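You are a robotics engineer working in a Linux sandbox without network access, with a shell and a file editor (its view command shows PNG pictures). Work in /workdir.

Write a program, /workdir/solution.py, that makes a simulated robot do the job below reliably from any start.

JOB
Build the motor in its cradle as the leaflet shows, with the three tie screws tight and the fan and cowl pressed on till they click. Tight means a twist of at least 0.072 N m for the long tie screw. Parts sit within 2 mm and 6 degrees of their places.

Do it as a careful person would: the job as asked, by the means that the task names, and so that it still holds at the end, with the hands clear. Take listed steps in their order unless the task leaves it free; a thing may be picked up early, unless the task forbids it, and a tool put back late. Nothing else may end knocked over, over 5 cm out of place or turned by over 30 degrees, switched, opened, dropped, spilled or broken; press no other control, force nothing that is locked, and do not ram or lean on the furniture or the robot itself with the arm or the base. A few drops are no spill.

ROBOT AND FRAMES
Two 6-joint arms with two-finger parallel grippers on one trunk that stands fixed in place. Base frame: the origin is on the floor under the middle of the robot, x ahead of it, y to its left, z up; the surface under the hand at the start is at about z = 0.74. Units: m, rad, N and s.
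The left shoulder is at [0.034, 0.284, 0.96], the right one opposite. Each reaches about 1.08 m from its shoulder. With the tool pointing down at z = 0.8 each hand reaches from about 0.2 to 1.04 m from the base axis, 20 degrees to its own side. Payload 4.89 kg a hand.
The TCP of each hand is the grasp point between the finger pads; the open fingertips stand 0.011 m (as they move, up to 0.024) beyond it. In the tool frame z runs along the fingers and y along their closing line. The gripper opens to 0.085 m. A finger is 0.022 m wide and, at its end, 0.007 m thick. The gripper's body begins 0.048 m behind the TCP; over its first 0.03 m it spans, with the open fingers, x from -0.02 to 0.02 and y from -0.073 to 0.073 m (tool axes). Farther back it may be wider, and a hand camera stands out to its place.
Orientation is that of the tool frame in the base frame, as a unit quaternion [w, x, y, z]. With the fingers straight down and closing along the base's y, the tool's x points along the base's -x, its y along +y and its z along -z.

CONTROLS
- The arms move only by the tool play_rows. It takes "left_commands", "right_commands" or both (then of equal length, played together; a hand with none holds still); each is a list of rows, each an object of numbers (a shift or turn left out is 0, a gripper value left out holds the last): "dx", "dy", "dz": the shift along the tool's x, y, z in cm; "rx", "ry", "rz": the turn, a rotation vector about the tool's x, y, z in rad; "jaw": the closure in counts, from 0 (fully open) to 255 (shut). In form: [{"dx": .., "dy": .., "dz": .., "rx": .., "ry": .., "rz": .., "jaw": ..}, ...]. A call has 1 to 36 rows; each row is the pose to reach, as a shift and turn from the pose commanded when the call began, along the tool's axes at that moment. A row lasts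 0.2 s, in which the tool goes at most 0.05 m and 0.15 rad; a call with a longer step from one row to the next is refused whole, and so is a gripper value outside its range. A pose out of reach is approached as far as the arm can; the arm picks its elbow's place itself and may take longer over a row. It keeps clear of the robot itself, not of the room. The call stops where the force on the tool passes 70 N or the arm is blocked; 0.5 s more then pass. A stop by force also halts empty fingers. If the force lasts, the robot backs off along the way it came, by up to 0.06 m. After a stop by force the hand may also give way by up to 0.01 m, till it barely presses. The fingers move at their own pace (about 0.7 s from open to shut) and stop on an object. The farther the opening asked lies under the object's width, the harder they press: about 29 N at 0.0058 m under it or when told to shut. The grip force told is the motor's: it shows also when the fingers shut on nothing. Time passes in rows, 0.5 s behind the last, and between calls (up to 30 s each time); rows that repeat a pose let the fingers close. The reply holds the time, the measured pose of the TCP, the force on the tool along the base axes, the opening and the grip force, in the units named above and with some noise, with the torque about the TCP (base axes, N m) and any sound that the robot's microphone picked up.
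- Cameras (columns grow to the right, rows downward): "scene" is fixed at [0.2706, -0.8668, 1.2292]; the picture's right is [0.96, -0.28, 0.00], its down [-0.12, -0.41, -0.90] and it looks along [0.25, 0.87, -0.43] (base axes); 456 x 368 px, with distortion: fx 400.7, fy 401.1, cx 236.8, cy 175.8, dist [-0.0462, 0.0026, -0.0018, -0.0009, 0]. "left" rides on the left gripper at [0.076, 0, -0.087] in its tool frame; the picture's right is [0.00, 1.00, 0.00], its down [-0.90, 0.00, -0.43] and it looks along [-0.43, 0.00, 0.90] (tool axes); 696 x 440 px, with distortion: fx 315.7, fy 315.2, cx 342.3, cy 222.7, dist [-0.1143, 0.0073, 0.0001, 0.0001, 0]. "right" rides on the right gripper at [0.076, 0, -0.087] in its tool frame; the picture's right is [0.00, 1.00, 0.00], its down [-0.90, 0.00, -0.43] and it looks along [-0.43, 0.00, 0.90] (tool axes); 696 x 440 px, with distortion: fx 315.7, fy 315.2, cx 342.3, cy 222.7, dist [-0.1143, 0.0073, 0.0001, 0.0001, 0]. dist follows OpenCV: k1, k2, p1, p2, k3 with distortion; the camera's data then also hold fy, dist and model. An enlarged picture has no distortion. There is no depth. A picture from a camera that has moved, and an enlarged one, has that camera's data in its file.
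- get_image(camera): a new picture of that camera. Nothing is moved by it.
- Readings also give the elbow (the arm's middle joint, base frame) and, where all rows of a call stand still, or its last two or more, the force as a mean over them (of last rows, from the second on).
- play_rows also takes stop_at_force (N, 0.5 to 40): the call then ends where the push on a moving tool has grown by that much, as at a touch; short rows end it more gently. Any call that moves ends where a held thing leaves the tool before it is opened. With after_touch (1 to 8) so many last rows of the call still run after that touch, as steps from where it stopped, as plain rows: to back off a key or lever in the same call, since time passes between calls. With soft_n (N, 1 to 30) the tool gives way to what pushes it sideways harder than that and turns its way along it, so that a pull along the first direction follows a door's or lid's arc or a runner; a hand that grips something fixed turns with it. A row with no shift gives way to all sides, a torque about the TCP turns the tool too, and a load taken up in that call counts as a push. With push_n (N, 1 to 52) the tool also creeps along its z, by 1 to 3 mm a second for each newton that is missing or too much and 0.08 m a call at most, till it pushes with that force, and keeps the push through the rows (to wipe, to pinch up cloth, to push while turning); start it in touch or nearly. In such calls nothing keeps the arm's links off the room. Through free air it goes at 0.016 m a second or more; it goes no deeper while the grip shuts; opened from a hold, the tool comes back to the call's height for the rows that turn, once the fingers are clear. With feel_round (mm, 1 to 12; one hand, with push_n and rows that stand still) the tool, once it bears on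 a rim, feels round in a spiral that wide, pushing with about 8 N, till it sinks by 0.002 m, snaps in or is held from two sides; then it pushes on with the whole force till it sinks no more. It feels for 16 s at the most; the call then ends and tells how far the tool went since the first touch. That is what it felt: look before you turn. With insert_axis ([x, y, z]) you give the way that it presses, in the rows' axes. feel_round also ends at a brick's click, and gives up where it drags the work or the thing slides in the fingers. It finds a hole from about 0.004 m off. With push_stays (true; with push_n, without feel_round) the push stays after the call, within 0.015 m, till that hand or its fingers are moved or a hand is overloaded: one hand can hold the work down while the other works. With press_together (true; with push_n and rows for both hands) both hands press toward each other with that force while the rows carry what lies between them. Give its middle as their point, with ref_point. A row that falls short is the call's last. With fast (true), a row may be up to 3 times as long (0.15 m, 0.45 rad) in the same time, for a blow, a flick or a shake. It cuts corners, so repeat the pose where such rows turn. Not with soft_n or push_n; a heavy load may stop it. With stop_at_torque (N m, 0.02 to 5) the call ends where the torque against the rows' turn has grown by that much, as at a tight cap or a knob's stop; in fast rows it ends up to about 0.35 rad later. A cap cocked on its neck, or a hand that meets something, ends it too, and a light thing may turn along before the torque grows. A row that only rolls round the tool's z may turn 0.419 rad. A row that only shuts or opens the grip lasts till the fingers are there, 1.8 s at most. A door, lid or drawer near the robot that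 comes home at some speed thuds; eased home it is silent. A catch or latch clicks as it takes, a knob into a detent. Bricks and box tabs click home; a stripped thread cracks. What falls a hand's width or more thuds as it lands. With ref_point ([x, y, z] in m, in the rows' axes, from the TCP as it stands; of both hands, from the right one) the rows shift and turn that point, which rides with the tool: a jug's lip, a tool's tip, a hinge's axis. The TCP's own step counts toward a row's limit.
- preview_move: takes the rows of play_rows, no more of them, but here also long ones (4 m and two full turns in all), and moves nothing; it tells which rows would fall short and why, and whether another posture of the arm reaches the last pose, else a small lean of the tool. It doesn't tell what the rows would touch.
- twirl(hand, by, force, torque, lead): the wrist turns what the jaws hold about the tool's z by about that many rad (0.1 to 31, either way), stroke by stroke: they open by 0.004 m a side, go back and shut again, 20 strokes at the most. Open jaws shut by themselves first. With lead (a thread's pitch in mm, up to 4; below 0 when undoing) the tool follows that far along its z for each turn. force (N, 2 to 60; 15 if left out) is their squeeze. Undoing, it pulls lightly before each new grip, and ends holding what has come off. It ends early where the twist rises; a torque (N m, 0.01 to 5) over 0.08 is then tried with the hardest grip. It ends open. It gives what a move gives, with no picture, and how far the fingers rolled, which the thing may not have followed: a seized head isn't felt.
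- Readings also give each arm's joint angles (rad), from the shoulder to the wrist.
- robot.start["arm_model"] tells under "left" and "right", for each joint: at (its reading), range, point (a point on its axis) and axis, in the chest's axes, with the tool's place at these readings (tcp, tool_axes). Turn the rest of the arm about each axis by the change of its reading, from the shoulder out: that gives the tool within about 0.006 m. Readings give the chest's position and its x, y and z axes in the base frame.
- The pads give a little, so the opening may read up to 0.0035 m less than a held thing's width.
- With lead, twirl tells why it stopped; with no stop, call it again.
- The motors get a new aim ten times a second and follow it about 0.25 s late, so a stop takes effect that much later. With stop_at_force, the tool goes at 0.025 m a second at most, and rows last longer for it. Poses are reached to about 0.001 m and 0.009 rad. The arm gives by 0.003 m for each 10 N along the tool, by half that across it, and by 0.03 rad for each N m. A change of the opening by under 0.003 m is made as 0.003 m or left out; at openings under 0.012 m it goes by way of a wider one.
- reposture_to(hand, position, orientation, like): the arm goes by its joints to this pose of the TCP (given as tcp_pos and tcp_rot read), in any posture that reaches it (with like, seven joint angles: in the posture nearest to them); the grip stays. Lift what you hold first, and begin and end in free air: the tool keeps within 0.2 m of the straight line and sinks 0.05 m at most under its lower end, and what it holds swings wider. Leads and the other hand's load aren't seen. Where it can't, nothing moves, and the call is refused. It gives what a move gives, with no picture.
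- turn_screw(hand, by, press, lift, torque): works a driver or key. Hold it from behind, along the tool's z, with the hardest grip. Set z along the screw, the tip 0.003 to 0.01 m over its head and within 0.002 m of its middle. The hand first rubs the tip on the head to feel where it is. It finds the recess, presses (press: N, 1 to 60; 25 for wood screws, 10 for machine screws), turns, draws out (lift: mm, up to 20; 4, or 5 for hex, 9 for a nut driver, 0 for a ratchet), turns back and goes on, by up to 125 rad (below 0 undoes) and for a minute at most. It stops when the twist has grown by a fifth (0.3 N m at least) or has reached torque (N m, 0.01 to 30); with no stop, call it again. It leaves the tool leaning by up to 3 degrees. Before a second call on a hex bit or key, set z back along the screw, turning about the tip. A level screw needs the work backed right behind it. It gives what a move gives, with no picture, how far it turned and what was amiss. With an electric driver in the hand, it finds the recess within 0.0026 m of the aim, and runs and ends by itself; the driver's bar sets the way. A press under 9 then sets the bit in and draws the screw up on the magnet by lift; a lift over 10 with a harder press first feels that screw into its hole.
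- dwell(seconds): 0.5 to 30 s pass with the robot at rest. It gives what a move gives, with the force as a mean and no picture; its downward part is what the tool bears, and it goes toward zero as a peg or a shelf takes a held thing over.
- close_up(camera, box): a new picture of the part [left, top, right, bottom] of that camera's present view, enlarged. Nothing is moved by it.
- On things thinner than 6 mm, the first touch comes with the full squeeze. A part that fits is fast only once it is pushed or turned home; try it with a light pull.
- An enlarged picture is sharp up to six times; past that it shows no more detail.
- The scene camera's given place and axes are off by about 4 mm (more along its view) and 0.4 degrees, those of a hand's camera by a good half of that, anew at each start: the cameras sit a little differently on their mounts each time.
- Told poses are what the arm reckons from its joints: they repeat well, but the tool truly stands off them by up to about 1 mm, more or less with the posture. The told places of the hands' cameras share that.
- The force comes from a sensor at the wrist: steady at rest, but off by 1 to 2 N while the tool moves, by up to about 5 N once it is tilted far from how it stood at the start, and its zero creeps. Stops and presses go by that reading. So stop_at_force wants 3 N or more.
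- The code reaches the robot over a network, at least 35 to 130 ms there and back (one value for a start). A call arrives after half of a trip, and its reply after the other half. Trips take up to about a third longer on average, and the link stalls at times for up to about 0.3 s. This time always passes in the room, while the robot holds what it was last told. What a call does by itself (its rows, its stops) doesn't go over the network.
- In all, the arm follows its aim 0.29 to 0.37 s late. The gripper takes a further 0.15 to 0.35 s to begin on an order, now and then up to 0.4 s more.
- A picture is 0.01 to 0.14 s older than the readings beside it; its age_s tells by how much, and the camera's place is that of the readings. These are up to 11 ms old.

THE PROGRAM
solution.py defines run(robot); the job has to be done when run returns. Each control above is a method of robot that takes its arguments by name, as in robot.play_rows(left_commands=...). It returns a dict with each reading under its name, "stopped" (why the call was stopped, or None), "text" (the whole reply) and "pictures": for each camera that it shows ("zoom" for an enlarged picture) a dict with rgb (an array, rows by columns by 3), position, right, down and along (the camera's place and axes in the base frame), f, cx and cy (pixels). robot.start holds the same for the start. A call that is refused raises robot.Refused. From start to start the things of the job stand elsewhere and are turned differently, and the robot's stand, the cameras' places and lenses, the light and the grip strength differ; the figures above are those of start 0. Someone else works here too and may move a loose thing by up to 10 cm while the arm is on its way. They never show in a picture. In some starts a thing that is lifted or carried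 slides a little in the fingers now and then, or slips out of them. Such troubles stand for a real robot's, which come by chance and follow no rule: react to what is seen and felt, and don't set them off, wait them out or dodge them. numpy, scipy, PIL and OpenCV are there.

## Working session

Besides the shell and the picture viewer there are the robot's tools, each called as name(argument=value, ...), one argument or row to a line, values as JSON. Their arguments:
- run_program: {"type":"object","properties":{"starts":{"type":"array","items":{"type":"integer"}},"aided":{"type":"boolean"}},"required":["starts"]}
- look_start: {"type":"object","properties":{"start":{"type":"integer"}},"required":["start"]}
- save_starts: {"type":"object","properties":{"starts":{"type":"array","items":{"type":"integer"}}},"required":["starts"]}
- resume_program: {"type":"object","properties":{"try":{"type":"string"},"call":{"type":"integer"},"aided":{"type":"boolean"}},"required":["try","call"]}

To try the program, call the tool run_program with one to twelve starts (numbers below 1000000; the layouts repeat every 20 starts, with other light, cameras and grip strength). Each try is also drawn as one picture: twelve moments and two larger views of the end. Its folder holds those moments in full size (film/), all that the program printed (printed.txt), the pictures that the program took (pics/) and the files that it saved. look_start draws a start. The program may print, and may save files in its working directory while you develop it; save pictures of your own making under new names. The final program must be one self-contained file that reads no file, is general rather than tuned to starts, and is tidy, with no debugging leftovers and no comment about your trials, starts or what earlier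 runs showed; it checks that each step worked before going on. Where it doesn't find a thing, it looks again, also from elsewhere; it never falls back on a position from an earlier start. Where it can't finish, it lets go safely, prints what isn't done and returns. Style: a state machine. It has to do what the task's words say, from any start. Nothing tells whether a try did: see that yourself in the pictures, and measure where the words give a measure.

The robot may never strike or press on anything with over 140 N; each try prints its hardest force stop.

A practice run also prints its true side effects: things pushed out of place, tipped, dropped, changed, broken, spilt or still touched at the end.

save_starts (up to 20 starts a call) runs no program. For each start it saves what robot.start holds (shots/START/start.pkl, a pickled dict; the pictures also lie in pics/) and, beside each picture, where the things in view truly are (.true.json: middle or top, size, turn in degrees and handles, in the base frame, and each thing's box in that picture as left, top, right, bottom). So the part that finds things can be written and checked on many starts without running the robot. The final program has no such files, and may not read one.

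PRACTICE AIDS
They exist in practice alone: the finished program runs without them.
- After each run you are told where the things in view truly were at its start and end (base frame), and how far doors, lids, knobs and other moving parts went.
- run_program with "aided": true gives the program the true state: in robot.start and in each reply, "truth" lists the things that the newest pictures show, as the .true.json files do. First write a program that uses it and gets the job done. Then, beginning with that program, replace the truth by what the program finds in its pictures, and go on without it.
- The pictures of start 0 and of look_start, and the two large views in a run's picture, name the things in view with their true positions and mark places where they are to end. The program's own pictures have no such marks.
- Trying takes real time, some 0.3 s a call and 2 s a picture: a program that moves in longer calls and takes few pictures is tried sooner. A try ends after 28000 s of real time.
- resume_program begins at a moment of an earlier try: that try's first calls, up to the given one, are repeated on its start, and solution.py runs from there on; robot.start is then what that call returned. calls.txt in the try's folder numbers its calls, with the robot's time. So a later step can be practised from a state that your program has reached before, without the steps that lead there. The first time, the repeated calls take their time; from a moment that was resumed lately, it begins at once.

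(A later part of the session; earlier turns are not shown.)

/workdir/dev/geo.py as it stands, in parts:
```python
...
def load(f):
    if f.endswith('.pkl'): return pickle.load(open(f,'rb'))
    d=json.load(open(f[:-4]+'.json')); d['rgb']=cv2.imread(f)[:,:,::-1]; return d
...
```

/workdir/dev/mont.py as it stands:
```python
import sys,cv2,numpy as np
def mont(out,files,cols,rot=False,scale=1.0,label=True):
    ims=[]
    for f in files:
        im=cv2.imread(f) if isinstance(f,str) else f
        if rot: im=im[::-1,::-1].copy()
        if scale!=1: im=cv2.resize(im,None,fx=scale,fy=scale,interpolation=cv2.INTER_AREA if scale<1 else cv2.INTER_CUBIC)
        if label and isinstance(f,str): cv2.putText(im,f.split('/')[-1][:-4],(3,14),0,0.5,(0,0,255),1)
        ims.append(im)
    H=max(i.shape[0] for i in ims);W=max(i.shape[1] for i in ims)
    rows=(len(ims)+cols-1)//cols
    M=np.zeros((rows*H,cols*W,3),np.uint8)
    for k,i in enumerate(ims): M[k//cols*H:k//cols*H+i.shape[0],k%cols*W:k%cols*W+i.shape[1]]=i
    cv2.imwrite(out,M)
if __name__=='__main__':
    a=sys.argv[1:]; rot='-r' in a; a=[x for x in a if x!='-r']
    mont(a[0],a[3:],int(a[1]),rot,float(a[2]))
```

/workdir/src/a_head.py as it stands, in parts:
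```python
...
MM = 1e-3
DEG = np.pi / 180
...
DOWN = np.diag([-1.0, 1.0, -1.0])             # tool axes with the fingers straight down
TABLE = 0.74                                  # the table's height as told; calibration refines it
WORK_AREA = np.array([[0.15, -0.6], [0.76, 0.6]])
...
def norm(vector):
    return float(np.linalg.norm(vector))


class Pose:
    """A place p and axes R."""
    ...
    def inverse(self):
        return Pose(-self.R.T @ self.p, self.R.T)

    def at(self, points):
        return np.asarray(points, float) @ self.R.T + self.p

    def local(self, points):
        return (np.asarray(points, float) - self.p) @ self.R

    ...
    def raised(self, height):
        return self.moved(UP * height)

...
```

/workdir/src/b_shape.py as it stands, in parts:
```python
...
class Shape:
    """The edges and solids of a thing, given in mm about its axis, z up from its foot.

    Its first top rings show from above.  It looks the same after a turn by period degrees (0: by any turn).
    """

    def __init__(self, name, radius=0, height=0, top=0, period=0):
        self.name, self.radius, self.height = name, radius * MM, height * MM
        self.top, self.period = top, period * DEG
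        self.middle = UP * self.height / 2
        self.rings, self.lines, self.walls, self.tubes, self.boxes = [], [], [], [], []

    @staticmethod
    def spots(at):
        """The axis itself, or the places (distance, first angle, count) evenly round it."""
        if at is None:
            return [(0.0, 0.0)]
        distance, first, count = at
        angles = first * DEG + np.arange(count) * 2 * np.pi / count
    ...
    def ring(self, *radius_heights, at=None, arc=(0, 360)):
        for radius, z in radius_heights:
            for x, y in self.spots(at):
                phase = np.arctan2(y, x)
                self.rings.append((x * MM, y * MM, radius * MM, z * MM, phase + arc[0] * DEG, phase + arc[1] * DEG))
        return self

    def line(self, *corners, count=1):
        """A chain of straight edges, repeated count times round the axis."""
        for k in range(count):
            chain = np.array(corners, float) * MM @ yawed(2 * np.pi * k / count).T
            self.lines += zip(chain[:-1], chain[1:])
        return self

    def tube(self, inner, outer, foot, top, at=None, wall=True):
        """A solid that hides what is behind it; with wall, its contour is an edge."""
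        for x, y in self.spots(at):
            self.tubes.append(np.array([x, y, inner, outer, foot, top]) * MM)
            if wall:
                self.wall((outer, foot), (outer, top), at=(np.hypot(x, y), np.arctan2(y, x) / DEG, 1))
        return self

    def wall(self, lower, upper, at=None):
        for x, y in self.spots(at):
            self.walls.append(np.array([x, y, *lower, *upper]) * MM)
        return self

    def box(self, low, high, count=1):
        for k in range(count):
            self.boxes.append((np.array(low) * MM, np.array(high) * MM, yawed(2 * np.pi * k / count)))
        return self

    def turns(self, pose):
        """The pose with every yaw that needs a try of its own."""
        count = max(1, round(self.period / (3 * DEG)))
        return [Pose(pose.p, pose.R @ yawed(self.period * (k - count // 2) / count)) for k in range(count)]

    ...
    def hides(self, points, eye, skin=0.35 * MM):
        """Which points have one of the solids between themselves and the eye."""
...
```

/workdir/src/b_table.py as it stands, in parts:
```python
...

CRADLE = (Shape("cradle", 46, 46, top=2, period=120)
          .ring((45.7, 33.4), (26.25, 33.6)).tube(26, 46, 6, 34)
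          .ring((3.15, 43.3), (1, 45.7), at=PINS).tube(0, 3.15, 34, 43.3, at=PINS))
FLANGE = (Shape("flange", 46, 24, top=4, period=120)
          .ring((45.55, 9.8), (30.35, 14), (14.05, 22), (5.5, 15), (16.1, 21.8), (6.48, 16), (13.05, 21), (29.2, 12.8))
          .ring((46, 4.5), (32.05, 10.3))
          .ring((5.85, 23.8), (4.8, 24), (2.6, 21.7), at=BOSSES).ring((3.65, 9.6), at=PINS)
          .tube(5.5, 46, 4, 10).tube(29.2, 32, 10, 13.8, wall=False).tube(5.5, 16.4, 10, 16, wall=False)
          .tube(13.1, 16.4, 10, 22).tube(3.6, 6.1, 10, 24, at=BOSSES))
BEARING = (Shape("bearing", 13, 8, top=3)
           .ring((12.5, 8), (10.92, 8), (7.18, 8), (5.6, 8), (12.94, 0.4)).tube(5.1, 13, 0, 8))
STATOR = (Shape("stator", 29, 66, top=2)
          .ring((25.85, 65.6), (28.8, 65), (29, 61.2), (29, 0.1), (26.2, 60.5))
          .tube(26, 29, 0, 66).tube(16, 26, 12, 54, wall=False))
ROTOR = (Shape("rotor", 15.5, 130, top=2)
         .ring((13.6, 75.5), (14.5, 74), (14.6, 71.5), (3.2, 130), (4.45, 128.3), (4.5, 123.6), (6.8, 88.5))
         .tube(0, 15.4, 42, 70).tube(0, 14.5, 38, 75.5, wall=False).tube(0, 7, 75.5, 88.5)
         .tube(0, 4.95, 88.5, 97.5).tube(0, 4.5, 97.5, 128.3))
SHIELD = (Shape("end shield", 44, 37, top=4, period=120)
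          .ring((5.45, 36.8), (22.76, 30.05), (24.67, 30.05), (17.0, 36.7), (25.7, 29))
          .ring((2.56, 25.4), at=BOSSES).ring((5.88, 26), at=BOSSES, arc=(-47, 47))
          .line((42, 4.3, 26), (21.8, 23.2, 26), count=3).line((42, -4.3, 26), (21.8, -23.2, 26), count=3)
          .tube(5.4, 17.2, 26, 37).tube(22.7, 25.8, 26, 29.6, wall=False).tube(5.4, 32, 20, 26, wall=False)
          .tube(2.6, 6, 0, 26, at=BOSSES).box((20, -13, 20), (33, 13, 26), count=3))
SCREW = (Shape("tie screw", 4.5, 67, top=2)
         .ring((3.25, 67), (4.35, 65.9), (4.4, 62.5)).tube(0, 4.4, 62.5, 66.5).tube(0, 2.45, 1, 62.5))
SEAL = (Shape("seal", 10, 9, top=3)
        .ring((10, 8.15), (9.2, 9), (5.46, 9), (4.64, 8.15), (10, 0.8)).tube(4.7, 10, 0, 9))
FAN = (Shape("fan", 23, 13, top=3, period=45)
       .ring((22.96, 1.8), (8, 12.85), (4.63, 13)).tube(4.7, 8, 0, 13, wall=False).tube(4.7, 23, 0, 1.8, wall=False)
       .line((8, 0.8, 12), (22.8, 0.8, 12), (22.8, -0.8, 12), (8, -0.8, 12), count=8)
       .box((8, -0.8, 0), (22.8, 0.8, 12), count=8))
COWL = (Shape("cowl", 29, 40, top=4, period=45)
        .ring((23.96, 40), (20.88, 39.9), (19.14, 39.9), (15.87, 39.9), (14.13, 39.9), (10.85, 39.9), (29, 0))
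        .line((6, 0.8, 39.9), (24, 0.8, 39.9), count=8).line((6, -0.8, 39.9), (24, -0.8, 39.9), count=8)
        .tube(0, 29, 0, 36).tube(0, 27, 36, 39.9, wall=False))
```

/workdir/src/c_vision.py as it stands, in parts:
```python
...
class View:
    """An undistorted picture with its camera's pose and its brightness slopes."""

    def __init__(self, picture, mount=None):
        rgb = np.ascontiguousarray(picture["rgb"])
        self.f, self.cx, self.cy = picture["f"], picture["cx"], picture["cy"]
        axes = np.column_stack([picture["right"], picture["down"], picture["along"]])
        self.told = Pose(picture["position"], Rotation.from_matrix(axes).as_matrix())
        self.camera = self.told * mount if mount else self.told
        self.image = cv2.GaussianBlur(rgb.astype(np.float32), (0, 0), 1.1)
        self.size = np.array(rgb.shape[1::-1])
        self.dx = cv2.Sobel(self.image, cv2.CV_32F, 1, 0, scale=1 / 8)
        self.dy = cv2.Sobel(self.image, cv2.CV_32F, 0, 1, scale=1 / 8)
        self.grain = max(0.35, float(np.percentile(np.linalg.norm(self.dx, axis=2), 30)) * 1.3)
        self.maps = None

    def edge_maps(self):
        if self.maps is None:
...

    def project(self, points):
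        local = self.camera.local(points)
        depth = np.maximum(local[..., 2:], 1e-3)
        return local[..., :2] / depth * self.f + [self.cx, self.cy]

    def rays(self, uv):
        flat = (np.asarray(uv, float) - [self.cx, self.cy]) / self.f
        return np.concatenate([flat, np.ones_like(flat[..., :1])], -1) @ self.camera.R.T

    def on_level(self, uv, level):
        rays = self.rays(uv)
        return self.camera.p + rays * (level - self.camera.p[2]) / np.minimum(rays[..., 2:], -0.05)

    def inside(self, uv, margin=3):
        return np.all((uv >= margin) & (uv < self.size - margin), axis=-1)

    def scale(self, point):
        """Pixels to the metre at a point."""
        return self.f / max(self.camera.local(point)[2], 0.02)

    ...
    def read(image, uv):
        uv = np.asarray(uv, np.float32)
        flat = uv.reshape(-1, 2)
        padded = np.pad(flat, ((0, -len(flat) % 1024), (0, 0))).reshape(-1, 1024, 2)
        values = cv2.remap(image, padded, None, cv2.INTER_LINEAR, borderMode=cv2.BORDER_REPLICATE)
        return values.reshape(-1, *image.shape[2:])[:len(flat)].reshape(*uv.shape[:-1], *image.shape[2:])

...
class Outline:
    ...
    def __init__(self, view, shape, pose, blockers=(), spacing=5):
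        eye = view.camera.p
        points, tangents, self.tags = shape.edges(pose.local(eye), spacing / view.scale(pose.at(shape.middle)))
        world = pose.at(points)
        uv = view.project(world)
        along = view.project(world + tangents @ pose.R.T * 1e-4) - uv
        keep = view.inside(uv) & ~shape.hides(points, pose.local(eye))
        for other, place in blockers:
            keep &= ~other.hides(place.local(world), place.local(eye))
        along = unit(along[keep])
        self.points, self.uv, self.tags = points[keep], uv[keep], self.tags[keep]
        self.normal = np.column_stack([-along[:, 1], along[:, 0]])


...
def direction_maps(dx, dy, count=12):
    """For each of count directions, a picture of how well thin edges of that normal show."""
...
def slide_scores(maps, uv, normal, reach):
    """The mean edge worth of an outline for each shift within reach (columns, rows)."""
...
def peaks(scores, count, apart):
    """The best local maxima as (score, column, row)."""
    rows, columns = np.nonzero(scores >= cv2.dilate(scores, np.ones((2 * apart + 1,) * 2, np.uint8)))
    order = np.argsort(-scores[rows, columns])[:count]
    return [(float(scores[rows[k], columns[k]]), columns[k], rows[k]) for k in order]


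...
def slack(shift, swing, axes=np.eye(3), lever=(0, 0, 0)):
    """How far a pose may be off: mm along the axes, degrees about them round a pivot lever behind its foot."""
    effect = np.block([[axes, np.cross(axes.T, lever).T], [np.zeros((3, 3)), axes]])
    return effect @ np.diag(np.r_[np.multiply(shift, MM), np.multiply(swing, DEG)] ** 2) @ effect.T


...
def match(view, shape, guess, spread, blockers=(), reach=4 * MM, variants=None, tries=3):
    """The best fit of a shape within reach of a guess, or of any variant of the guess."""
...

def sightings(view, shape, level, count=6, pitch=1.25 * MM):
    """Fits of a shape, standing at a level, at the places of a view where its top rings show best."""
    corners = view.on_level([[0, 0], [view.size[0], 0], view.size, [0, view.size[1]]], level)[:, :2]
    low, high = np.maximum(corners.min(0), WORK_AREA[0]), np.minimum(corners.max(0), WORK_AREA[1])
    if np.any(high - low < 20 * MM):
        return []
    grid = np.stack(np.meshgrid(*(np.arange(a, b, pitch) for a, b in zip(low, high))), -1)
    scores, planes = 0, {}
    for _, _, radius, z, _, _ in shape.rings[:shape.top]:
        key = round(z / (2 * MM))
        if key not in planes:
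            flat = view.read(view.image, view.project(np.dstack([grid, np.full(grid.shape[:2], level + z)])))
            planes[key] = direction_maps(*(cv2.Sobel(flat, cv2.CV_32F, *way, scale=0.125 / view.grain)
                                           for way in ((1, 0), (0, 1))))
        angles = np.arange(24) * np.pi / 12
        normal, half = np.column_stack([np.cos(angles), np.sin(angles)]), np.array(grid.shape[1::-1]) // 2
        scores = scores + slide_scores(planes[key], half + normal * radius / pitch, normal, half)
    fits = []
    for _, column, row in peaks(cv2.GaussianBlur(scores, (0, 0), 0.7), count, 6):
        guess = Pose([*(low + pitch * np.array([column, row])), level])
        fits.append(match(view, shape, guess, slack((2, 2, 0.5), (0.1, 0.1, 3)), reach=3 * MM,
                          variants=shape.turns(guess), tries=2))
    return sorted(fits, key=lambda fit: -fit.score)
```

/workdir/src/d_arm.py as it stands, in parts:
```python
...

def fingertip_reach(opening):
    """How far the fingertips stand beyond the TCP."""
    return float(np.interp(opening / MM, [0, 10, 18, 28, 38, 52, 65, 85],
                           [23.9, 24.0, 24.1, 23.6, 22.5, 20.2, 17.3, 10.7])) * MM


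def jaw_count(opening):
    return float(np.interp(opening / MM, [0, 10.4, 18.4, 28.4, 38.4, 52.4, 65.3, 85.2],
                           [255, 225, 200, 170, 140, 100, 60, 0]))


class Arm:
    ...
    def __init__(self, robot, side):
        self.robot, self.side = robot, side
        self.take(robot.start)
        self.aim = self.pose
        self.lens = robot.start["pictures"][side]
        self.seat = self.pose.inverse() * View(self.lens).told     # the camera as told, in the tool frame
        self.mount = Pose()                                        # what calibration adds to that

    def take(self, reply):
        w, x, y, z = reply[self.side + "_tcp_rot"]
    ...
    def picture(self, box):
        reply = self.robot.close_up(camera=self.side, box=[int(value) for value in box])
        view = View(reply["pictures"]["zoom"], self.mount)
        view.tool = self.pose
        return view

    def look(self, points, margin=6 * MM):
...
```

View /workdir/v/a.png

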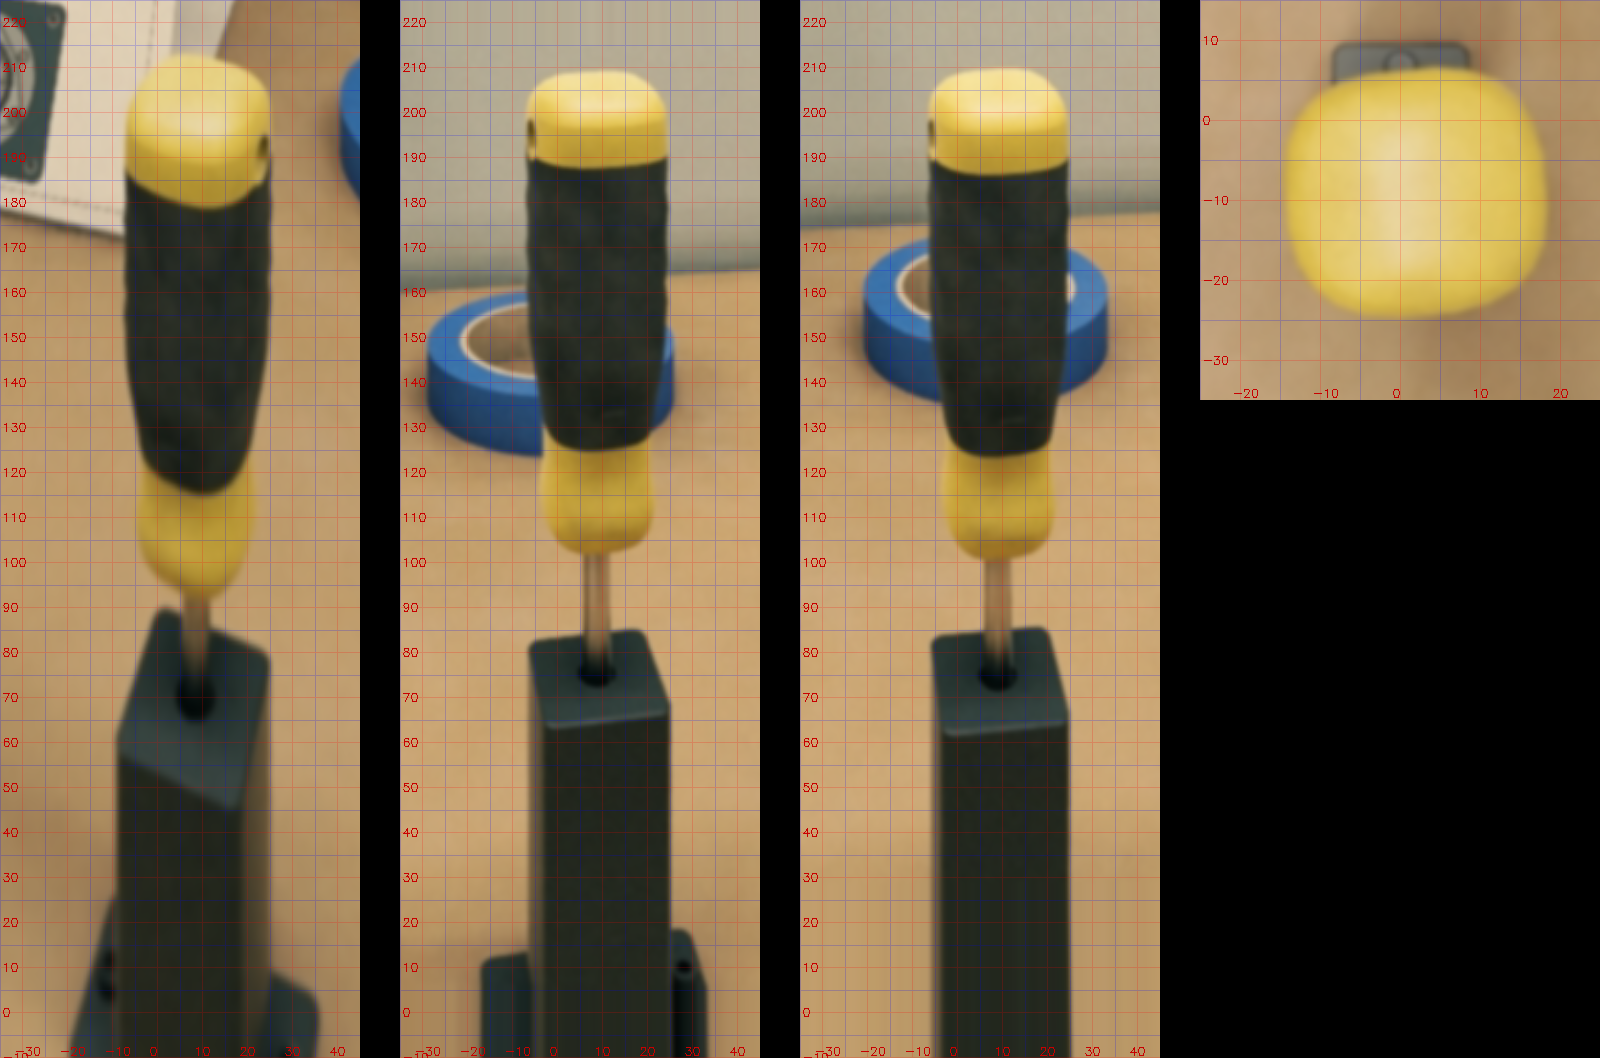

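```bash
cd /workdir && python3 - <<'EOF'
import re
s=open('src/b_shape.py').read()
s=s.replace('''    Its first top rings show from above.  It looks the same after a turn by period degrees (0: by any turn).
    """

    def __init__(self, name, radius=0, height=0, top=0, period=0):
        self.name, self.radius, self.height = name, radius * MM, height * MM
        self.top, self.period = top, period * DEG
''','''    Its first top rings show from above.  It looks the same after a turn by period degrees (0: by any turn).
    It waits on the table, or in a stand: a shape whose own foot is sunk below the thing's.
    """

    def __init__(self, name, radius=0, height=0, top=0, period=0, stand=None, sunk=0):
        self.name, self.radius, self.height = name, radius * MM, height * MM
        self.top, self.period, self.stand, self.sunk = top, period * DEG, stand, sunk * MM
''')
s=s.replace('''    def turns(self, pose):''','''    def hull(self, pose):
        """Points that span the thing at a pose."""
        return pose.at([[x * self.radius, y * self.radius, z] for x, y in ((1, 0), (0, 1), (-1, 0), (0, -1))
                        for z in (0, self.height)])

    def turns(self, pose):''')
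open('src/b_shape.py','w').write(s)
s=open('src/b_table.py').read()
s=s.replace('''CRADLE = (Shape("cradle", 46, 46, top=2, period=120)
''','''PLATE = Shape("cradle's plate", 75, 6).tube(0, 60, 0, 6)
STAND = Shape("rotor stand", 26, 42).tube(0, 19, 0, 42)
RACK = Shape("screw rack", 22, 36).tube(0, 12, 0, 36)
HOLDER = (Shape("screwdriver holder", 19, 74, period=90)
          .ring((4.2, 74)).line((13, -11, 74), (13, 11, 74), count=4).box((-13, -13, 0), (13, 13, 74)))
CRADLE = (Shape("cradle", 46, 46, top=2, period=120, stand=PLATE)
''')
s=s.replace('Shape("rotor", 15.5, 130, top=2)','Shape("rotor", 15.5, 130, top=2, stand=STAND, sunk=5)')
s=s.replace('Shape("tie screw", 4.5, 67, top=2)','Shape("tie screw", 4.5, 67, top=2, stand=RACK, sunk=3)')
s=s.rstrip('\n')+'''
DRIVER = (Shape("screwdriver", 17, 206, top=1, stand=HOLDER, sunk=2)
          .ring((16.3, 196), (16.3, 188), (12, 124)).wall((12.5, 126), (15.4, 152))
          .tube(0, 2.9, 8, 100).tube(0, 12.3, 105, 117).tube(0, 12, 101, 152, wall=False).tube(0, 15.6, 152, 196))


def fingers(opening):
    """The two fingers in the tool frame, a little larger than they are."""
    inner, tip = opening / 2 / MM - 0.5, fingertip_reach(opening) / MM + 1
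    return (Shape("fingers").box((-12, inner, tip - 39), (12, inner + 9, tip), count=2)
            .box((-12, inner, tip - 39), (12, inner + 16, tip - 6), count=2)
            .box((-21, inner, -60), (21, 74, tip - 38), count=2))
'''
open('src/b_table.py','w').write(s)

s=open('src/d_arm.py').read()
i=s.index('def fingertip_reach'); j=s.index('def jaw_count')
fr=s[i:j]; s=s[:i]+s[j:]
open('src/d_arm.py','w').write(s)
s=open('src/b_table.py').read()
s=s.replace('def fingers(opening)',fr+'def fingers(opening)')
open('src/b_table.py','w').write(s)

s=open('src/c_vision.py').read()
s=s.replace('''    def __init__(self, picture, mount=None):
''','''    def __init__(self, picture, mount=None, tint=None):
''').replace('''        self.maps = None

''','''        self.tint, self.maps, self.blockers = tint, None, []

''',1)
s=s.replace('''    def project(self, points):''','''    def table_colour(self):
        grid = np.stack(np.meshgrid(*np.linspace(*WORK_AREA, 60).T, [TABLE]), -1).reshape(-1, 3)
        uv = self.project(grid)
        return np.median(self.read(self.image, uv[self.inside(uv)]), axis=0)

    def bare(self, uv):
        """Which pixels have the table's colour, in light or shade."""
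        shade = np.log((self.read(self.image, uv) + 8) / (self.tint + 8))
        grey = shade.mean(-1, keepdims=True)
        return (np.linalg.norm(shade - grey, axis=-1) < 0.16) & (grey[..., 0] > -0.75)

    def shows(self, uv, solids):
        """Which pixels one of the solids covers."""
        far = self.camera.p + self.rays(uv).reshape(-1, 3)
        covered = np.zeros(len(far), bool)
        for shape, pose in solids:
            covered |= shape.hides(pose.local(far), pose.local(self.camera.p))
        return covered.reshape(uv.shape[:-1])

    def project(self, points):''')
s=s.replace('for other, place in blockers:','for other, place in [*blockers, *view.blockers]:')
i=s.index('def sightings')
s=s[:i]+'''def standing(shape, pose):
    """The stand of a thing that waits at a pose, as a list of solids."""
    return [(shape.stand, pose.raised(-shape.sunk))] if shape.stand else []


def apartness(view, shape, pose):
    """Between 0 and 1: how well the thing covers the table and how much bare table is round it."""
    solids = [(shape, pose)] + standing(shape, pose)
    corners = view.project(np.vstack([solid.hull(place) for solid, place in solids]))
    pitch = 1.5 * MM * view.scale(pose.p)
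    uv = np.stack(np.meshgrid(*(np.arange(a - 7 * pitch, b + 7 * pitch, pitch)
                                for a, b in zip(corners.min(0), corners.max(0)))), -1)
    away = cv2.distanceTransform(np.uint8(~view.shows(uv, solids)), cv2.DIST_L2, 3)
    seen, bare = view.inside(uv) & ~view.shows(uv, view.blockers), view.bare(uv)
    body, halo = away == 0, (away > 2.5) & (away < 5)
    return float(np.sum(body & seen & ~bare) / max(body.sum(), 1) * np.mean(bare[halo & seen].tolist() or [0]))


def sightings(view, shape, table, count=4):
    """Fits of a waiting thing at the places of a view where its top rings show best."""
    level = table + shape.sunk
    corners = view.on_level([[0, 0], [view.size[0], 0], view.size, [0, view.size[1]]], level + shape.rings[0][3])
    low, high = np.maximum(corners[:, :2].min(0), WORK_AREA[0]), np.minimum(corners[:, :2].max(0), WORK_AREA[1])
    if np.any(high - low < 20 * MM):
        return []
    pitch = max(np.sqrt(np.prod(high - low)) / 500, min(shape.radius / 10, 1.25 * MM))
    grid = np.stack(np.meshgrid(*(np.arange(a, b, pitch) for a, b in zip(low, high))), -1)
    scores, planes = 0, {}
    for _, _, radius, z, _, _ in shape.rings[:shape.top]:
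        key = round(z / (2 * MM))
        if key not in planes:
            flat = view.read(view.image, view.project(np.dstack([grid, np.full(grid.shape[:2], level + z)])))
            planes[key] = direction_maps(*(cv2.Sobel(flat, cv2.CV_32F, *way, scale=0.125 / view.grain)
                                           for way in ((1, 0), (0, 1))))
        angles = np.arange(24) * np.pi / 12
        normal, half = np.column_stack([np.cos(angles), np.sin(angles)]), np.array(grid.shape[1::-1]) // 2
        scores = scores + slide_scores(planes[key], half + normal * radius / pitch, normal, half)
    fits = []
    for _, column, row in peaks(cv2.GaussianBlur(scores, (0, 0), 0.7), count, 6):
        guess = Pose([*(low + pitch * np.array([column, row])), level])
        fits.append(match(view, shape, guess, slack((2, 2, 0.5), (0.1, 0.1, 3)), standing(shape, guess),
                          reach=3 * MM, variants=shape.turns(guess), tries=2))
    return fits
'''
open('src/c_vision.py','w').write(s)
EOF
cat > dev/t5.py <<'EOF'
import time
exec(open('/workdir/dev/geo.py').read())
N={'round motor flange':FLANGE,'small sealed bearing':BEARING,'finned motor stator':STATOR,'motor rotor':ROTOR,'motor end shield':SHIELD,'rubber shaft seal':SEAL,'cooling fan':FAN,'fan cowl':COWL,'cr':CRADLE,'cross screwdriver':DRIVER}
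for st in (1,2,4,7):
    T=json.load(open(f'/workdir/shots/{st}/pics/000_scene.true.json'))['things']
    for f in ('002','006','007'):
        v=View(load(f'/workdir/runs/010_start{st}/pics/{f}_zoom.png')); v.tint=v.table_colour()
        v.blockers=[(fingers(0.085),Pose([0.36,0.24 if f<'005' else -0.24,1.12],DOWN))]
        out=[]; t=time.time()
        for n,sh in N.items():
            if (f=='007')!=(sh is DRIVER): continue
            tr=[np.array(x['centre'][:2]) for x in T if x['name']==n] or [np.array([.455,.025])]
            for x in sightings(v,sh,0.74):
                a=apartness(v,sh,x.pose); d=min(norm(x.pose.p[:2]-c)/MM for c in tr)
                if x.score*a>0.15 or d<12: out.append((x.score*a,'%s%s %.2f*%.2f'%('' if d<12 else '!!',sh.name[:7],x.score,a)))
        print(st,f,'%.1fs'%(time.time()-t),' | '.join(o[1] for o in sorted(out)[::-1]))
EOF
python3 dev/t5.py
```

```text
1 002 3.3s bearing 0.80*0.96 | bearing 0.76*0.97 | !!seal 0.75*0.83 | flange 0.61*0.99 | !!seal 0.78*0.76 | stator 0.70*0.82 | end shi 0.61*0.82 | cradle 0.65*0.59 | rotor 0.49*0.69 | !!cradle 0.38*0.58 | !!cowl 0.27*0.66 | !!cowl 0.31*0.56 | !!stator 0.29*0.55 | !!flange 0.23*0.65
1 006 3.2s fan 0.68*0.97 | seal 0.77*0.81 | cowl 0.62*0.99 | end shi 0.65*0.84 | flange 0.51*0.89 | cradle 0.61*0.62 | !!end shi 0.39*0.79 | !!stator 0.43*0.64 | !!cradle 0.51*0.46 | !!cowl 0.30*0.62 | !!seal 0.32*0.55 | !!bearing 0.38*0.44 | !!flange 0.28*0.55 | !!flange 0.32*0.47
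1 007 0.2s screwdr 0.56*0.66
2 002 3.0s bearing 0.82*0.96 | bearing 0.75*0.98 | !!seal 0.78*0.94 | flange 0.65*1.00 | !!seal 0.81*0.78 | stator 0.74*0.85 | end shi 0.68*0.60 | cradle 0.67*0.59 | rotor 0.55*0.69 | !!cradle 0.46*0.60 | !!cowl 0.34*0.59 | !!seal 0.36*0.53 | !!cowl 0.28*0.54
2 006 3.0s seal 0.76*0.95 | end shi 0.68*0.97 | fan 0.67*0.97 | cowl 0.60*0.98 | cradle 0.62*0.61 | !!end shi 0.38*0.79 | !!stator 0.37*0.65 | !!stator 0.37*0.63 | flange 0.51*0.44 | !!seal 0.34*0.54 | !!cowl 0.35*0.52 | !!bearing 0.37*0.48 | !!flange 0.35*0.49 | !!flange 0.26*0.66 | !!seal 0.33*0.52
2 007 0.2s screwdr 0.57*0.78
4 002 3.1s bearing 0.72*0.97 | flange 0.59*0.99 | !!seal 0.72*0.80 | stator 0.59*0.83 | bearing 0.52*0.82 | cradle 0.64*0.58 | end shi 0.51*0.72 | rotor 0.47*0.69 | !!cradle 0.42*0.65 | !!cowl 0.27*0.70 | !!stator 0.31*0.59 | !!seal 0.35*0.53 | !!cowl 0.28*0.60
4 006 3.1s fan 0.72*0.99 | end shi 0.66*0.95 | seal 0.67*0.93 | cowl 0.61*1.00 | stator 0.65*0.89 | cradle 0.62*0.61 | !!end shi 0.45*0.81 | !!stator 0.45*0.67 | !!stator 0.38*0.65 | !!bearing 0.40*0.50 | !!seal 0.34*0.55 | !!rotor 0.40*0.45 | !!cowl 0.30*0.59 | !!seal 0.34*0.53 | !!flange 0.26*0.68 | !!flange 0.33*0.51
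4 007 0.2s screwdr 0.55*0.71
7 002 3.0s bearing 0.70*0.99 | bearing 0.69*0.98 | !!seal 0.76*0.88 | !!seal 0.73*0.91 | flange 0.65*0.99 | fan 0.61*0.97 | stator 0.70*0.83 | end shi 0.62*0.78 | cradle 0.67*0.57 | rotor 0.53*0.70 | !!cradle 0.46*0.62 | !!cowl 0.33*0.58 | !!stator 0.34*0.54 | !!cowl 0.25*0.69 | !!seal 0.33*0.46
7 006 3.0s seal 0.74*0.97 | fan 0.71*0.99 | end shi 0.72*0.96 | cowl 0.68*0.99 | cradle 0.65*0.60 | !!end shi 0.44*0.82 | !!stator 0.41*0.66 | !!bearing 0.48*0.53 | !!cowl 0.37*0.61 | !!seal 0.38*0.53 | !!seal 0.35*0.54 | !!flange 0.36*0.51 | !!rotor 0.39*0.46 | !!flange 0.26*0.66 | !!rotor 0.44*0.39 | !!stator 0.32*0.51 | !!stator 0.30*0.51
7 007 0.2s screwdr 0.61*0.80
```

```bash
cd /workdir && python3 - <<'EOF'
s=open('src/c_vision.py').read()
s=s.replace("pitch = 1.5 * MM * view.scale(pose.p)","pitch = (shape.stand or shape).radius / 14 * view.scale(pose.p)").replace("(away > 2.5) & (away < 5)","(away > 2.5) & (away < 4.5)")
open('src/c_vision.py','w').write(s)
EOF
python3 dev/t5.py | cut -c1-260
```

```text
1 002 3.3s bearing 0.80*0.86 | bearing 0.76*0.88 | stator 0.70*0.84 | flange 0.61*0.94 | cradle 0.65*0.86 | end shi 0.61*0.88 | rotor 0.49*0.70 | !!cradle 0.38*0.56 | !!cowl 0.27*0.68 | !!cowl 0.31*0.59 | !!stator 0.29*0.57 | !!end shi 0.26*0.57
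1 006 3.1s fan 0.68*0.95 | cowl 0.62*0.99 | end shi 0.65*0.84 | seal 0.77*0.69 | cradle 0.61*0.84 | flange 0.51*0.87 | !!end shi 0.39*0.79 | !!stator 0.43*0.66 | !!cradle 0.51*0.44 | !!cowl 0.30*0.65 | !!flange 0.28*0.59 | !!flange 0.32*0.48
1 007 0.2s screwdr 0.56*0.66
2 002 3.0s bearing 0.82*0.86 | bearing 0.75*0.89 | flange 0.65*1.00 | stator 0.74*0.87 | cradle 0.67*0.86 | end shi 0.68*0.69 | rotor 0.55*0.71 | !!cradle 0.46*0.59 | !!cowl 0.34*0.61 | !!cowl 0.28*0.61 | !!end shi 0.36*0.46 | !!seal 0.36*0.43 | !!flange 0.27*
2 006 2.8s end shi 0.68*0.99 | fan 0.67*0.97 | seal 0.76*0.78 | cowl 0.60*0.98 | cradle 0.62*0.89 | !!end shi 0.38*0.79 | !!stator 0.37*0.68 | !!stator 0.37*0.65 | flange 0.51*0.46 | !!cowl 0.35*0.63 | !!flange 0.26*0.66 | !!flange 0.35*0.49 | !!bearing 0.37*0
2 007 0.2s screwdr 0.57*0.78
4 002 3.0s bearing 0.72*0.87 | flange 0.59*1.00 | cradle 0.64*0.88 | stator 0.59*0.83 | end shi 0.51*0.85 | bearing 0.52*0.79 | rotor 0.47*0.71 | !!cradle 0.42*0.64 | !!cowl 0.27*0.73 | !!stator 0.31*0.62 | !!cowl 0.28*0.65 | !!flange 0.23*0.67
4 006 2.9s fan 0.72*0.99 | end shi 0.66*0.98 | cowl 0.61*1.00 | stator 0.65*0.88 | seal 0.67*0.85 | cradle 0.62*0.89 | !!end shi 0.45*0.82 | !!stator 0.45*0.69 | !!stator 0.38*0.70 | !!cowl 0.30*0.70 | !!rotor 0.40*0.47 | !!bearing 0.40*0.47 | !!flange 0.26*0.
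4 007 0.2s screwdr 0.55*0.71
7 002 2.8s flange 0.65*1.00 | bearing 0.70*0.89 | bearing 0.69*0.90 | fan 0.61*0.97 | stator 0.70*0.83 | cradle 0.67*0.85 | end shi 0.62*0.91 | rotor 0.53*0.71 | !!cradle 0.46*0.63 | !!cowl 0.33*0.63 | !!stator 0.34*0.56 | !!cowl 0.25*0.73
7 006 2.9s fan 0.71*0.99 | end shi 0.72*0.98 | cowl 0.68*0.99 | seal 0.74*0.81 | cradle 0.65*0.88 | !!end shi 0.44*0.83 | !!stator 0.41*0.69 | !!cowl 0.37*0.69 | !!bearing 0.48*0.47 | !!rotor 0.44*0.44 | !!rotor 0.39*0.48 | !!flange 0.36*0.51 | !!flange 0.26*0
7 007 0.2s screwdr 0.61*0.80
```

```bash
cd /workdir && grep -h -A14 -m2 "time_s" runs/00*/printed.txt | head -70; head -5 runs/009_start0/calls.txt; cat runs/009_start0/printed.txt | head -40
```

```text
time_s: 1.7
left_tcp_pos: [0.5003, 0.1698, 1.0609]
left_tcp_rot: [0.001, -0.001, 1.0, 0.0]
left_wrist_force: [-0.1, -0.2, 0.1]
left_moment: [0.03, -0.04, 0.0]
left_gripper_width: 0.0852
left_finger_force: 0.1
left_joint angles: [0.25, 0.01, 0.0, 1.772, 1.784, 1.571, 0.251]
left_elbow: [0.0631, 0.4119, 1.3849]
right_tcp_pos: [0.7118, -0.3668, 1.0001]
right_tcp_rot: [0.0, 0.0, 1.0, -0.001]
right_wrist_force: [0.0, 0.1, -0.1]
right_moment: [-0.02, 0.0, 0.02]
right_gripper_width: 0.0852
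right_finger_force: 0.1
--
dict_keys(['stopped', 'text', 'time_s', 'left_tcp_pos', 'left_tcp_rot', 'left_wrist_force', 'left_moment', 'left_gripper_width', 'left_finger_force', 'left_joint angles', 'left_elbow', 'right_tcp_pos', 'right_tcp_rot', 'right_wrist_force', 'right_moment', 'right_gripper_width', 'right_finger_force', 'right_joint angles', 'right_elbow', "left joints allow a turn about the tool's z of", 'chest position', 'chest axes', 'truth', 'pictures'])
dict_keys([])
time_s: 3.8
left_tcp_pos: [0.6021, -0.0146, 1.0285]
left_tcp_rot: [0.257, -0.041, 0.965, 0.011]
left_wrist_force: [-1.7, -1.0, 0.1]
left_moment: [0.15, -0.2, 0.06]
left_gripper_width: 0.0852
left_finger_force: 0.0
left_joint angles: [0.592, 0.36, 0.0, 1.632, 2.412, 1.887, 0.609]
left_elbow: [0.1801, 0.331, 1.3579]
right_tcp_pos: [0.7119, -0.3676, 1.0]
right_tcp_rot: [0.0, 0.001, 1.0, -0.001]
right_wrist_force: [-0.2, -0.3, 0.4]
right_moment: [0.05, -0.01, -0.01]
--
time_s: 89.1
left_tcp_pos: [0.3802, 0.23, 0.7638]
left_tcp_rot: [-0.002, -0.705, 0.71, 0.002]
left_wrist_force: [-0.2, -0.7, -0.1]
left_moment: [0.13, -0.03, 0.01]
left_gripper_width: 0.0
left_finger_force: 20.7
left_joint angles: [0.168, 0.253, 0.0, 2.517, 2.763, 1.571, 1.731]
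left_elbow: [0.1641, 
1 2.3 s play_rows
2 4.6 s play_rows
3 8.1 s play_rows
4 9.2 s play_rows
5 9.3 s close_up
True [0.53  0.025 0.986]
[455.41  22.26 742.13] 0.794899430186694 0.004542614753853512
True [0.501 0.025 0.854]
[455.67  22.33 742.27] 0.7579052980603838 2.9559965567764435e-05
True [0.455 0.015 0.834]
[458.89  24.99 742.27] 0.6160772904099178 -0.002304628498129131
True [ 0.455 -0.016  0.883]
[453.11  25.4  742.13] 0.7930264882394871 0.002169164012679974
True [ 0.488 -0.014  0.867]
[458.52  26.81 742.29] 0.7623234603000028 -0.002025771981509592
True [ 0.405 -0.025  0.862]
[456.95  22.4  742.23] 0.6264822339827175 -0.0019153514626131622
True [0.433 0.025 0.826]
[455.97  22.33 742.03] 0.562168675233486 0.0006735417390738735
[ 2.66351002 -0.20408426  1.61565581] [ 0.92281798  1.08384337 -0.67107677] [455.93694214  25.23185606 740.67165578] 0.001462741833159732
   [-0.3  -0.07 -0.03] 0.7965400776594928
   [ 0.05 -0.07  0.08] 0.7641934590298913
   [ 0.14 -0.21  0.35] 0.6670341408369466
   [ 0.01 -0.08 -0.09] 0.7900749691579158
   [ 0.24 -0.18  0.14] 0.7496428893349274
   [-0.57 -0.28  0.51] 0.6674608492242903
   [-0.34 -0.03  0.5 ] 0.6489176361692925
True [0.53  0.024 0.986]
[453.92  24.31 740.61] 0.8185380343585338 -0.0021040502246529825
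True [0.5   0.024 0.854]
[454.14  23.93 740.48] 0.7686691687498415 0.0019516226299223255
True [0.454 0.035 0.834]
[453.49  26.91 740.51] 0.7310832501327736 0.00477176305112413
True [0.456 0.065 0.883]
[456.97  24.99 740.5 ] 0.8215216349151208 1.5507098448228067e-05
True [0.487 0.065 0.867]
[454.69  27.77 740.12] 0.798564572930815 0.007497974728243049
True [0.404 0.075 0.862]
[453.19  25.5  739.45] 0.6195739210297486 0.002258355734953358
True [0.432 0.024 0.826]
[454.18  24.18 740.12] 0.5477785798123359 -0.000913464096607024
[1.94777643 0.38008766 1.0291639 ] [-1.59354131 -1.17491728  0.85701692] [455.20044938  25.88365543 739.71802293] 0.0006879636728416582
   [-0.03  0.15  0.12] 0.8178678881273964
   [-0.02 -0.19  0.07] 0.7661094367497686
   [0.01 0.   0.22] 0.7368250201517826
```

```bash
cd /workdir && python3 - <<'EOF'
s=open('src/d_arm.py').read()
s=s.replace('''        self.mount = Pose()                                        # what calibration adds to that
''','''        self.mount = Pose()                                        # what calibration adds to that
        self.table, self.tint = TABLE, None                        # the table as this arm and camera find it
''')
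s=s.replace('''        view = View(reply["pictures"]["zoom"], self.mount)
        view.tool = self.pose
        return view
''','''        view = View(reply["pictures"]["zoom"], self.mount, self.tint)
        if self.tint is None:
            view.tint = self.tint = view.table_colour()
        self.pose = view.told * self.seat.inverse()
        view.blockers = [(fingers(self.opening), self.pose)]
        return view
''')
open('src/d_arm.py','w').write(s)
EOF
python3 - <<'EOF'
import json,pickle,numpy as np
d=pickle.load(open('/workdir/shots/1/start.pkl','rb'))
for k in ('left','right'):
    p=d['pictures'][k]; print({a:b for a,b in p.items() if a!='rgb'}, d[k+'_tcp_pos'], d[k+'_tcp_rot'])
print(open('/workdir/runs/010_start1/pics/002_zoom.json').read())
EOF
```

```text
{'position': array([0.6039, 0.2929, 1.1515]), 'right': array([7.e-04, 1.e+00, 9.e-04]), 'down': array([ 0.9031, -0.001 ,  0.4293]), 'along': array([ 4.293e-01,  5.000e-04, -9.031e-01]), 'f': 315.7, 'cx': 342.3, 'cy': 222.7, 'fy': 315.2, 'dist': array([-1.143e-01,  7.300e-03,  1.000e-04,  1.000e-04,  0.000e+00]), 'model': 'radial', 'age_s': 0.09} [0.6802, 0.2929, 1.0642] [0.0, 0.0, 1.0, 0.0]
{'position': array([ 0.5053, -0.3484,  1.1193]), 'right': array([2.e-04, 1.e+00, 9.e-04]), 'down': array([ 9.035e-01, -6.000e-04,  4.285e-01]), 'along': array([ 4.285e-01,  7.000e-04, -9.035e-01]), 'f': 315.7, 'cx': 342.3, 'cy': 222.7, 'fy': 315.2, 'dist': array([-1.143e-01,  7.300e-03,  1.000e-04,  1.000e-04,  0.000e+00]), 'model': 'radial', 'age_s': 0.079} [0.5813, -0.3483, 1.0316] [0.0, -0.001, 1.0, 0.0]
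{"position": [0.284, 0.2401, 1.2073], "right": [0.0005, 1.0, 0.0009], "down": [0.9031, -0.0009, 0.4293], "along": [0.4293, 0.0005, -0.9031], "f": 403.0, "cx": 348.7, "cy": 339.0, "age_s": 0.085}
```

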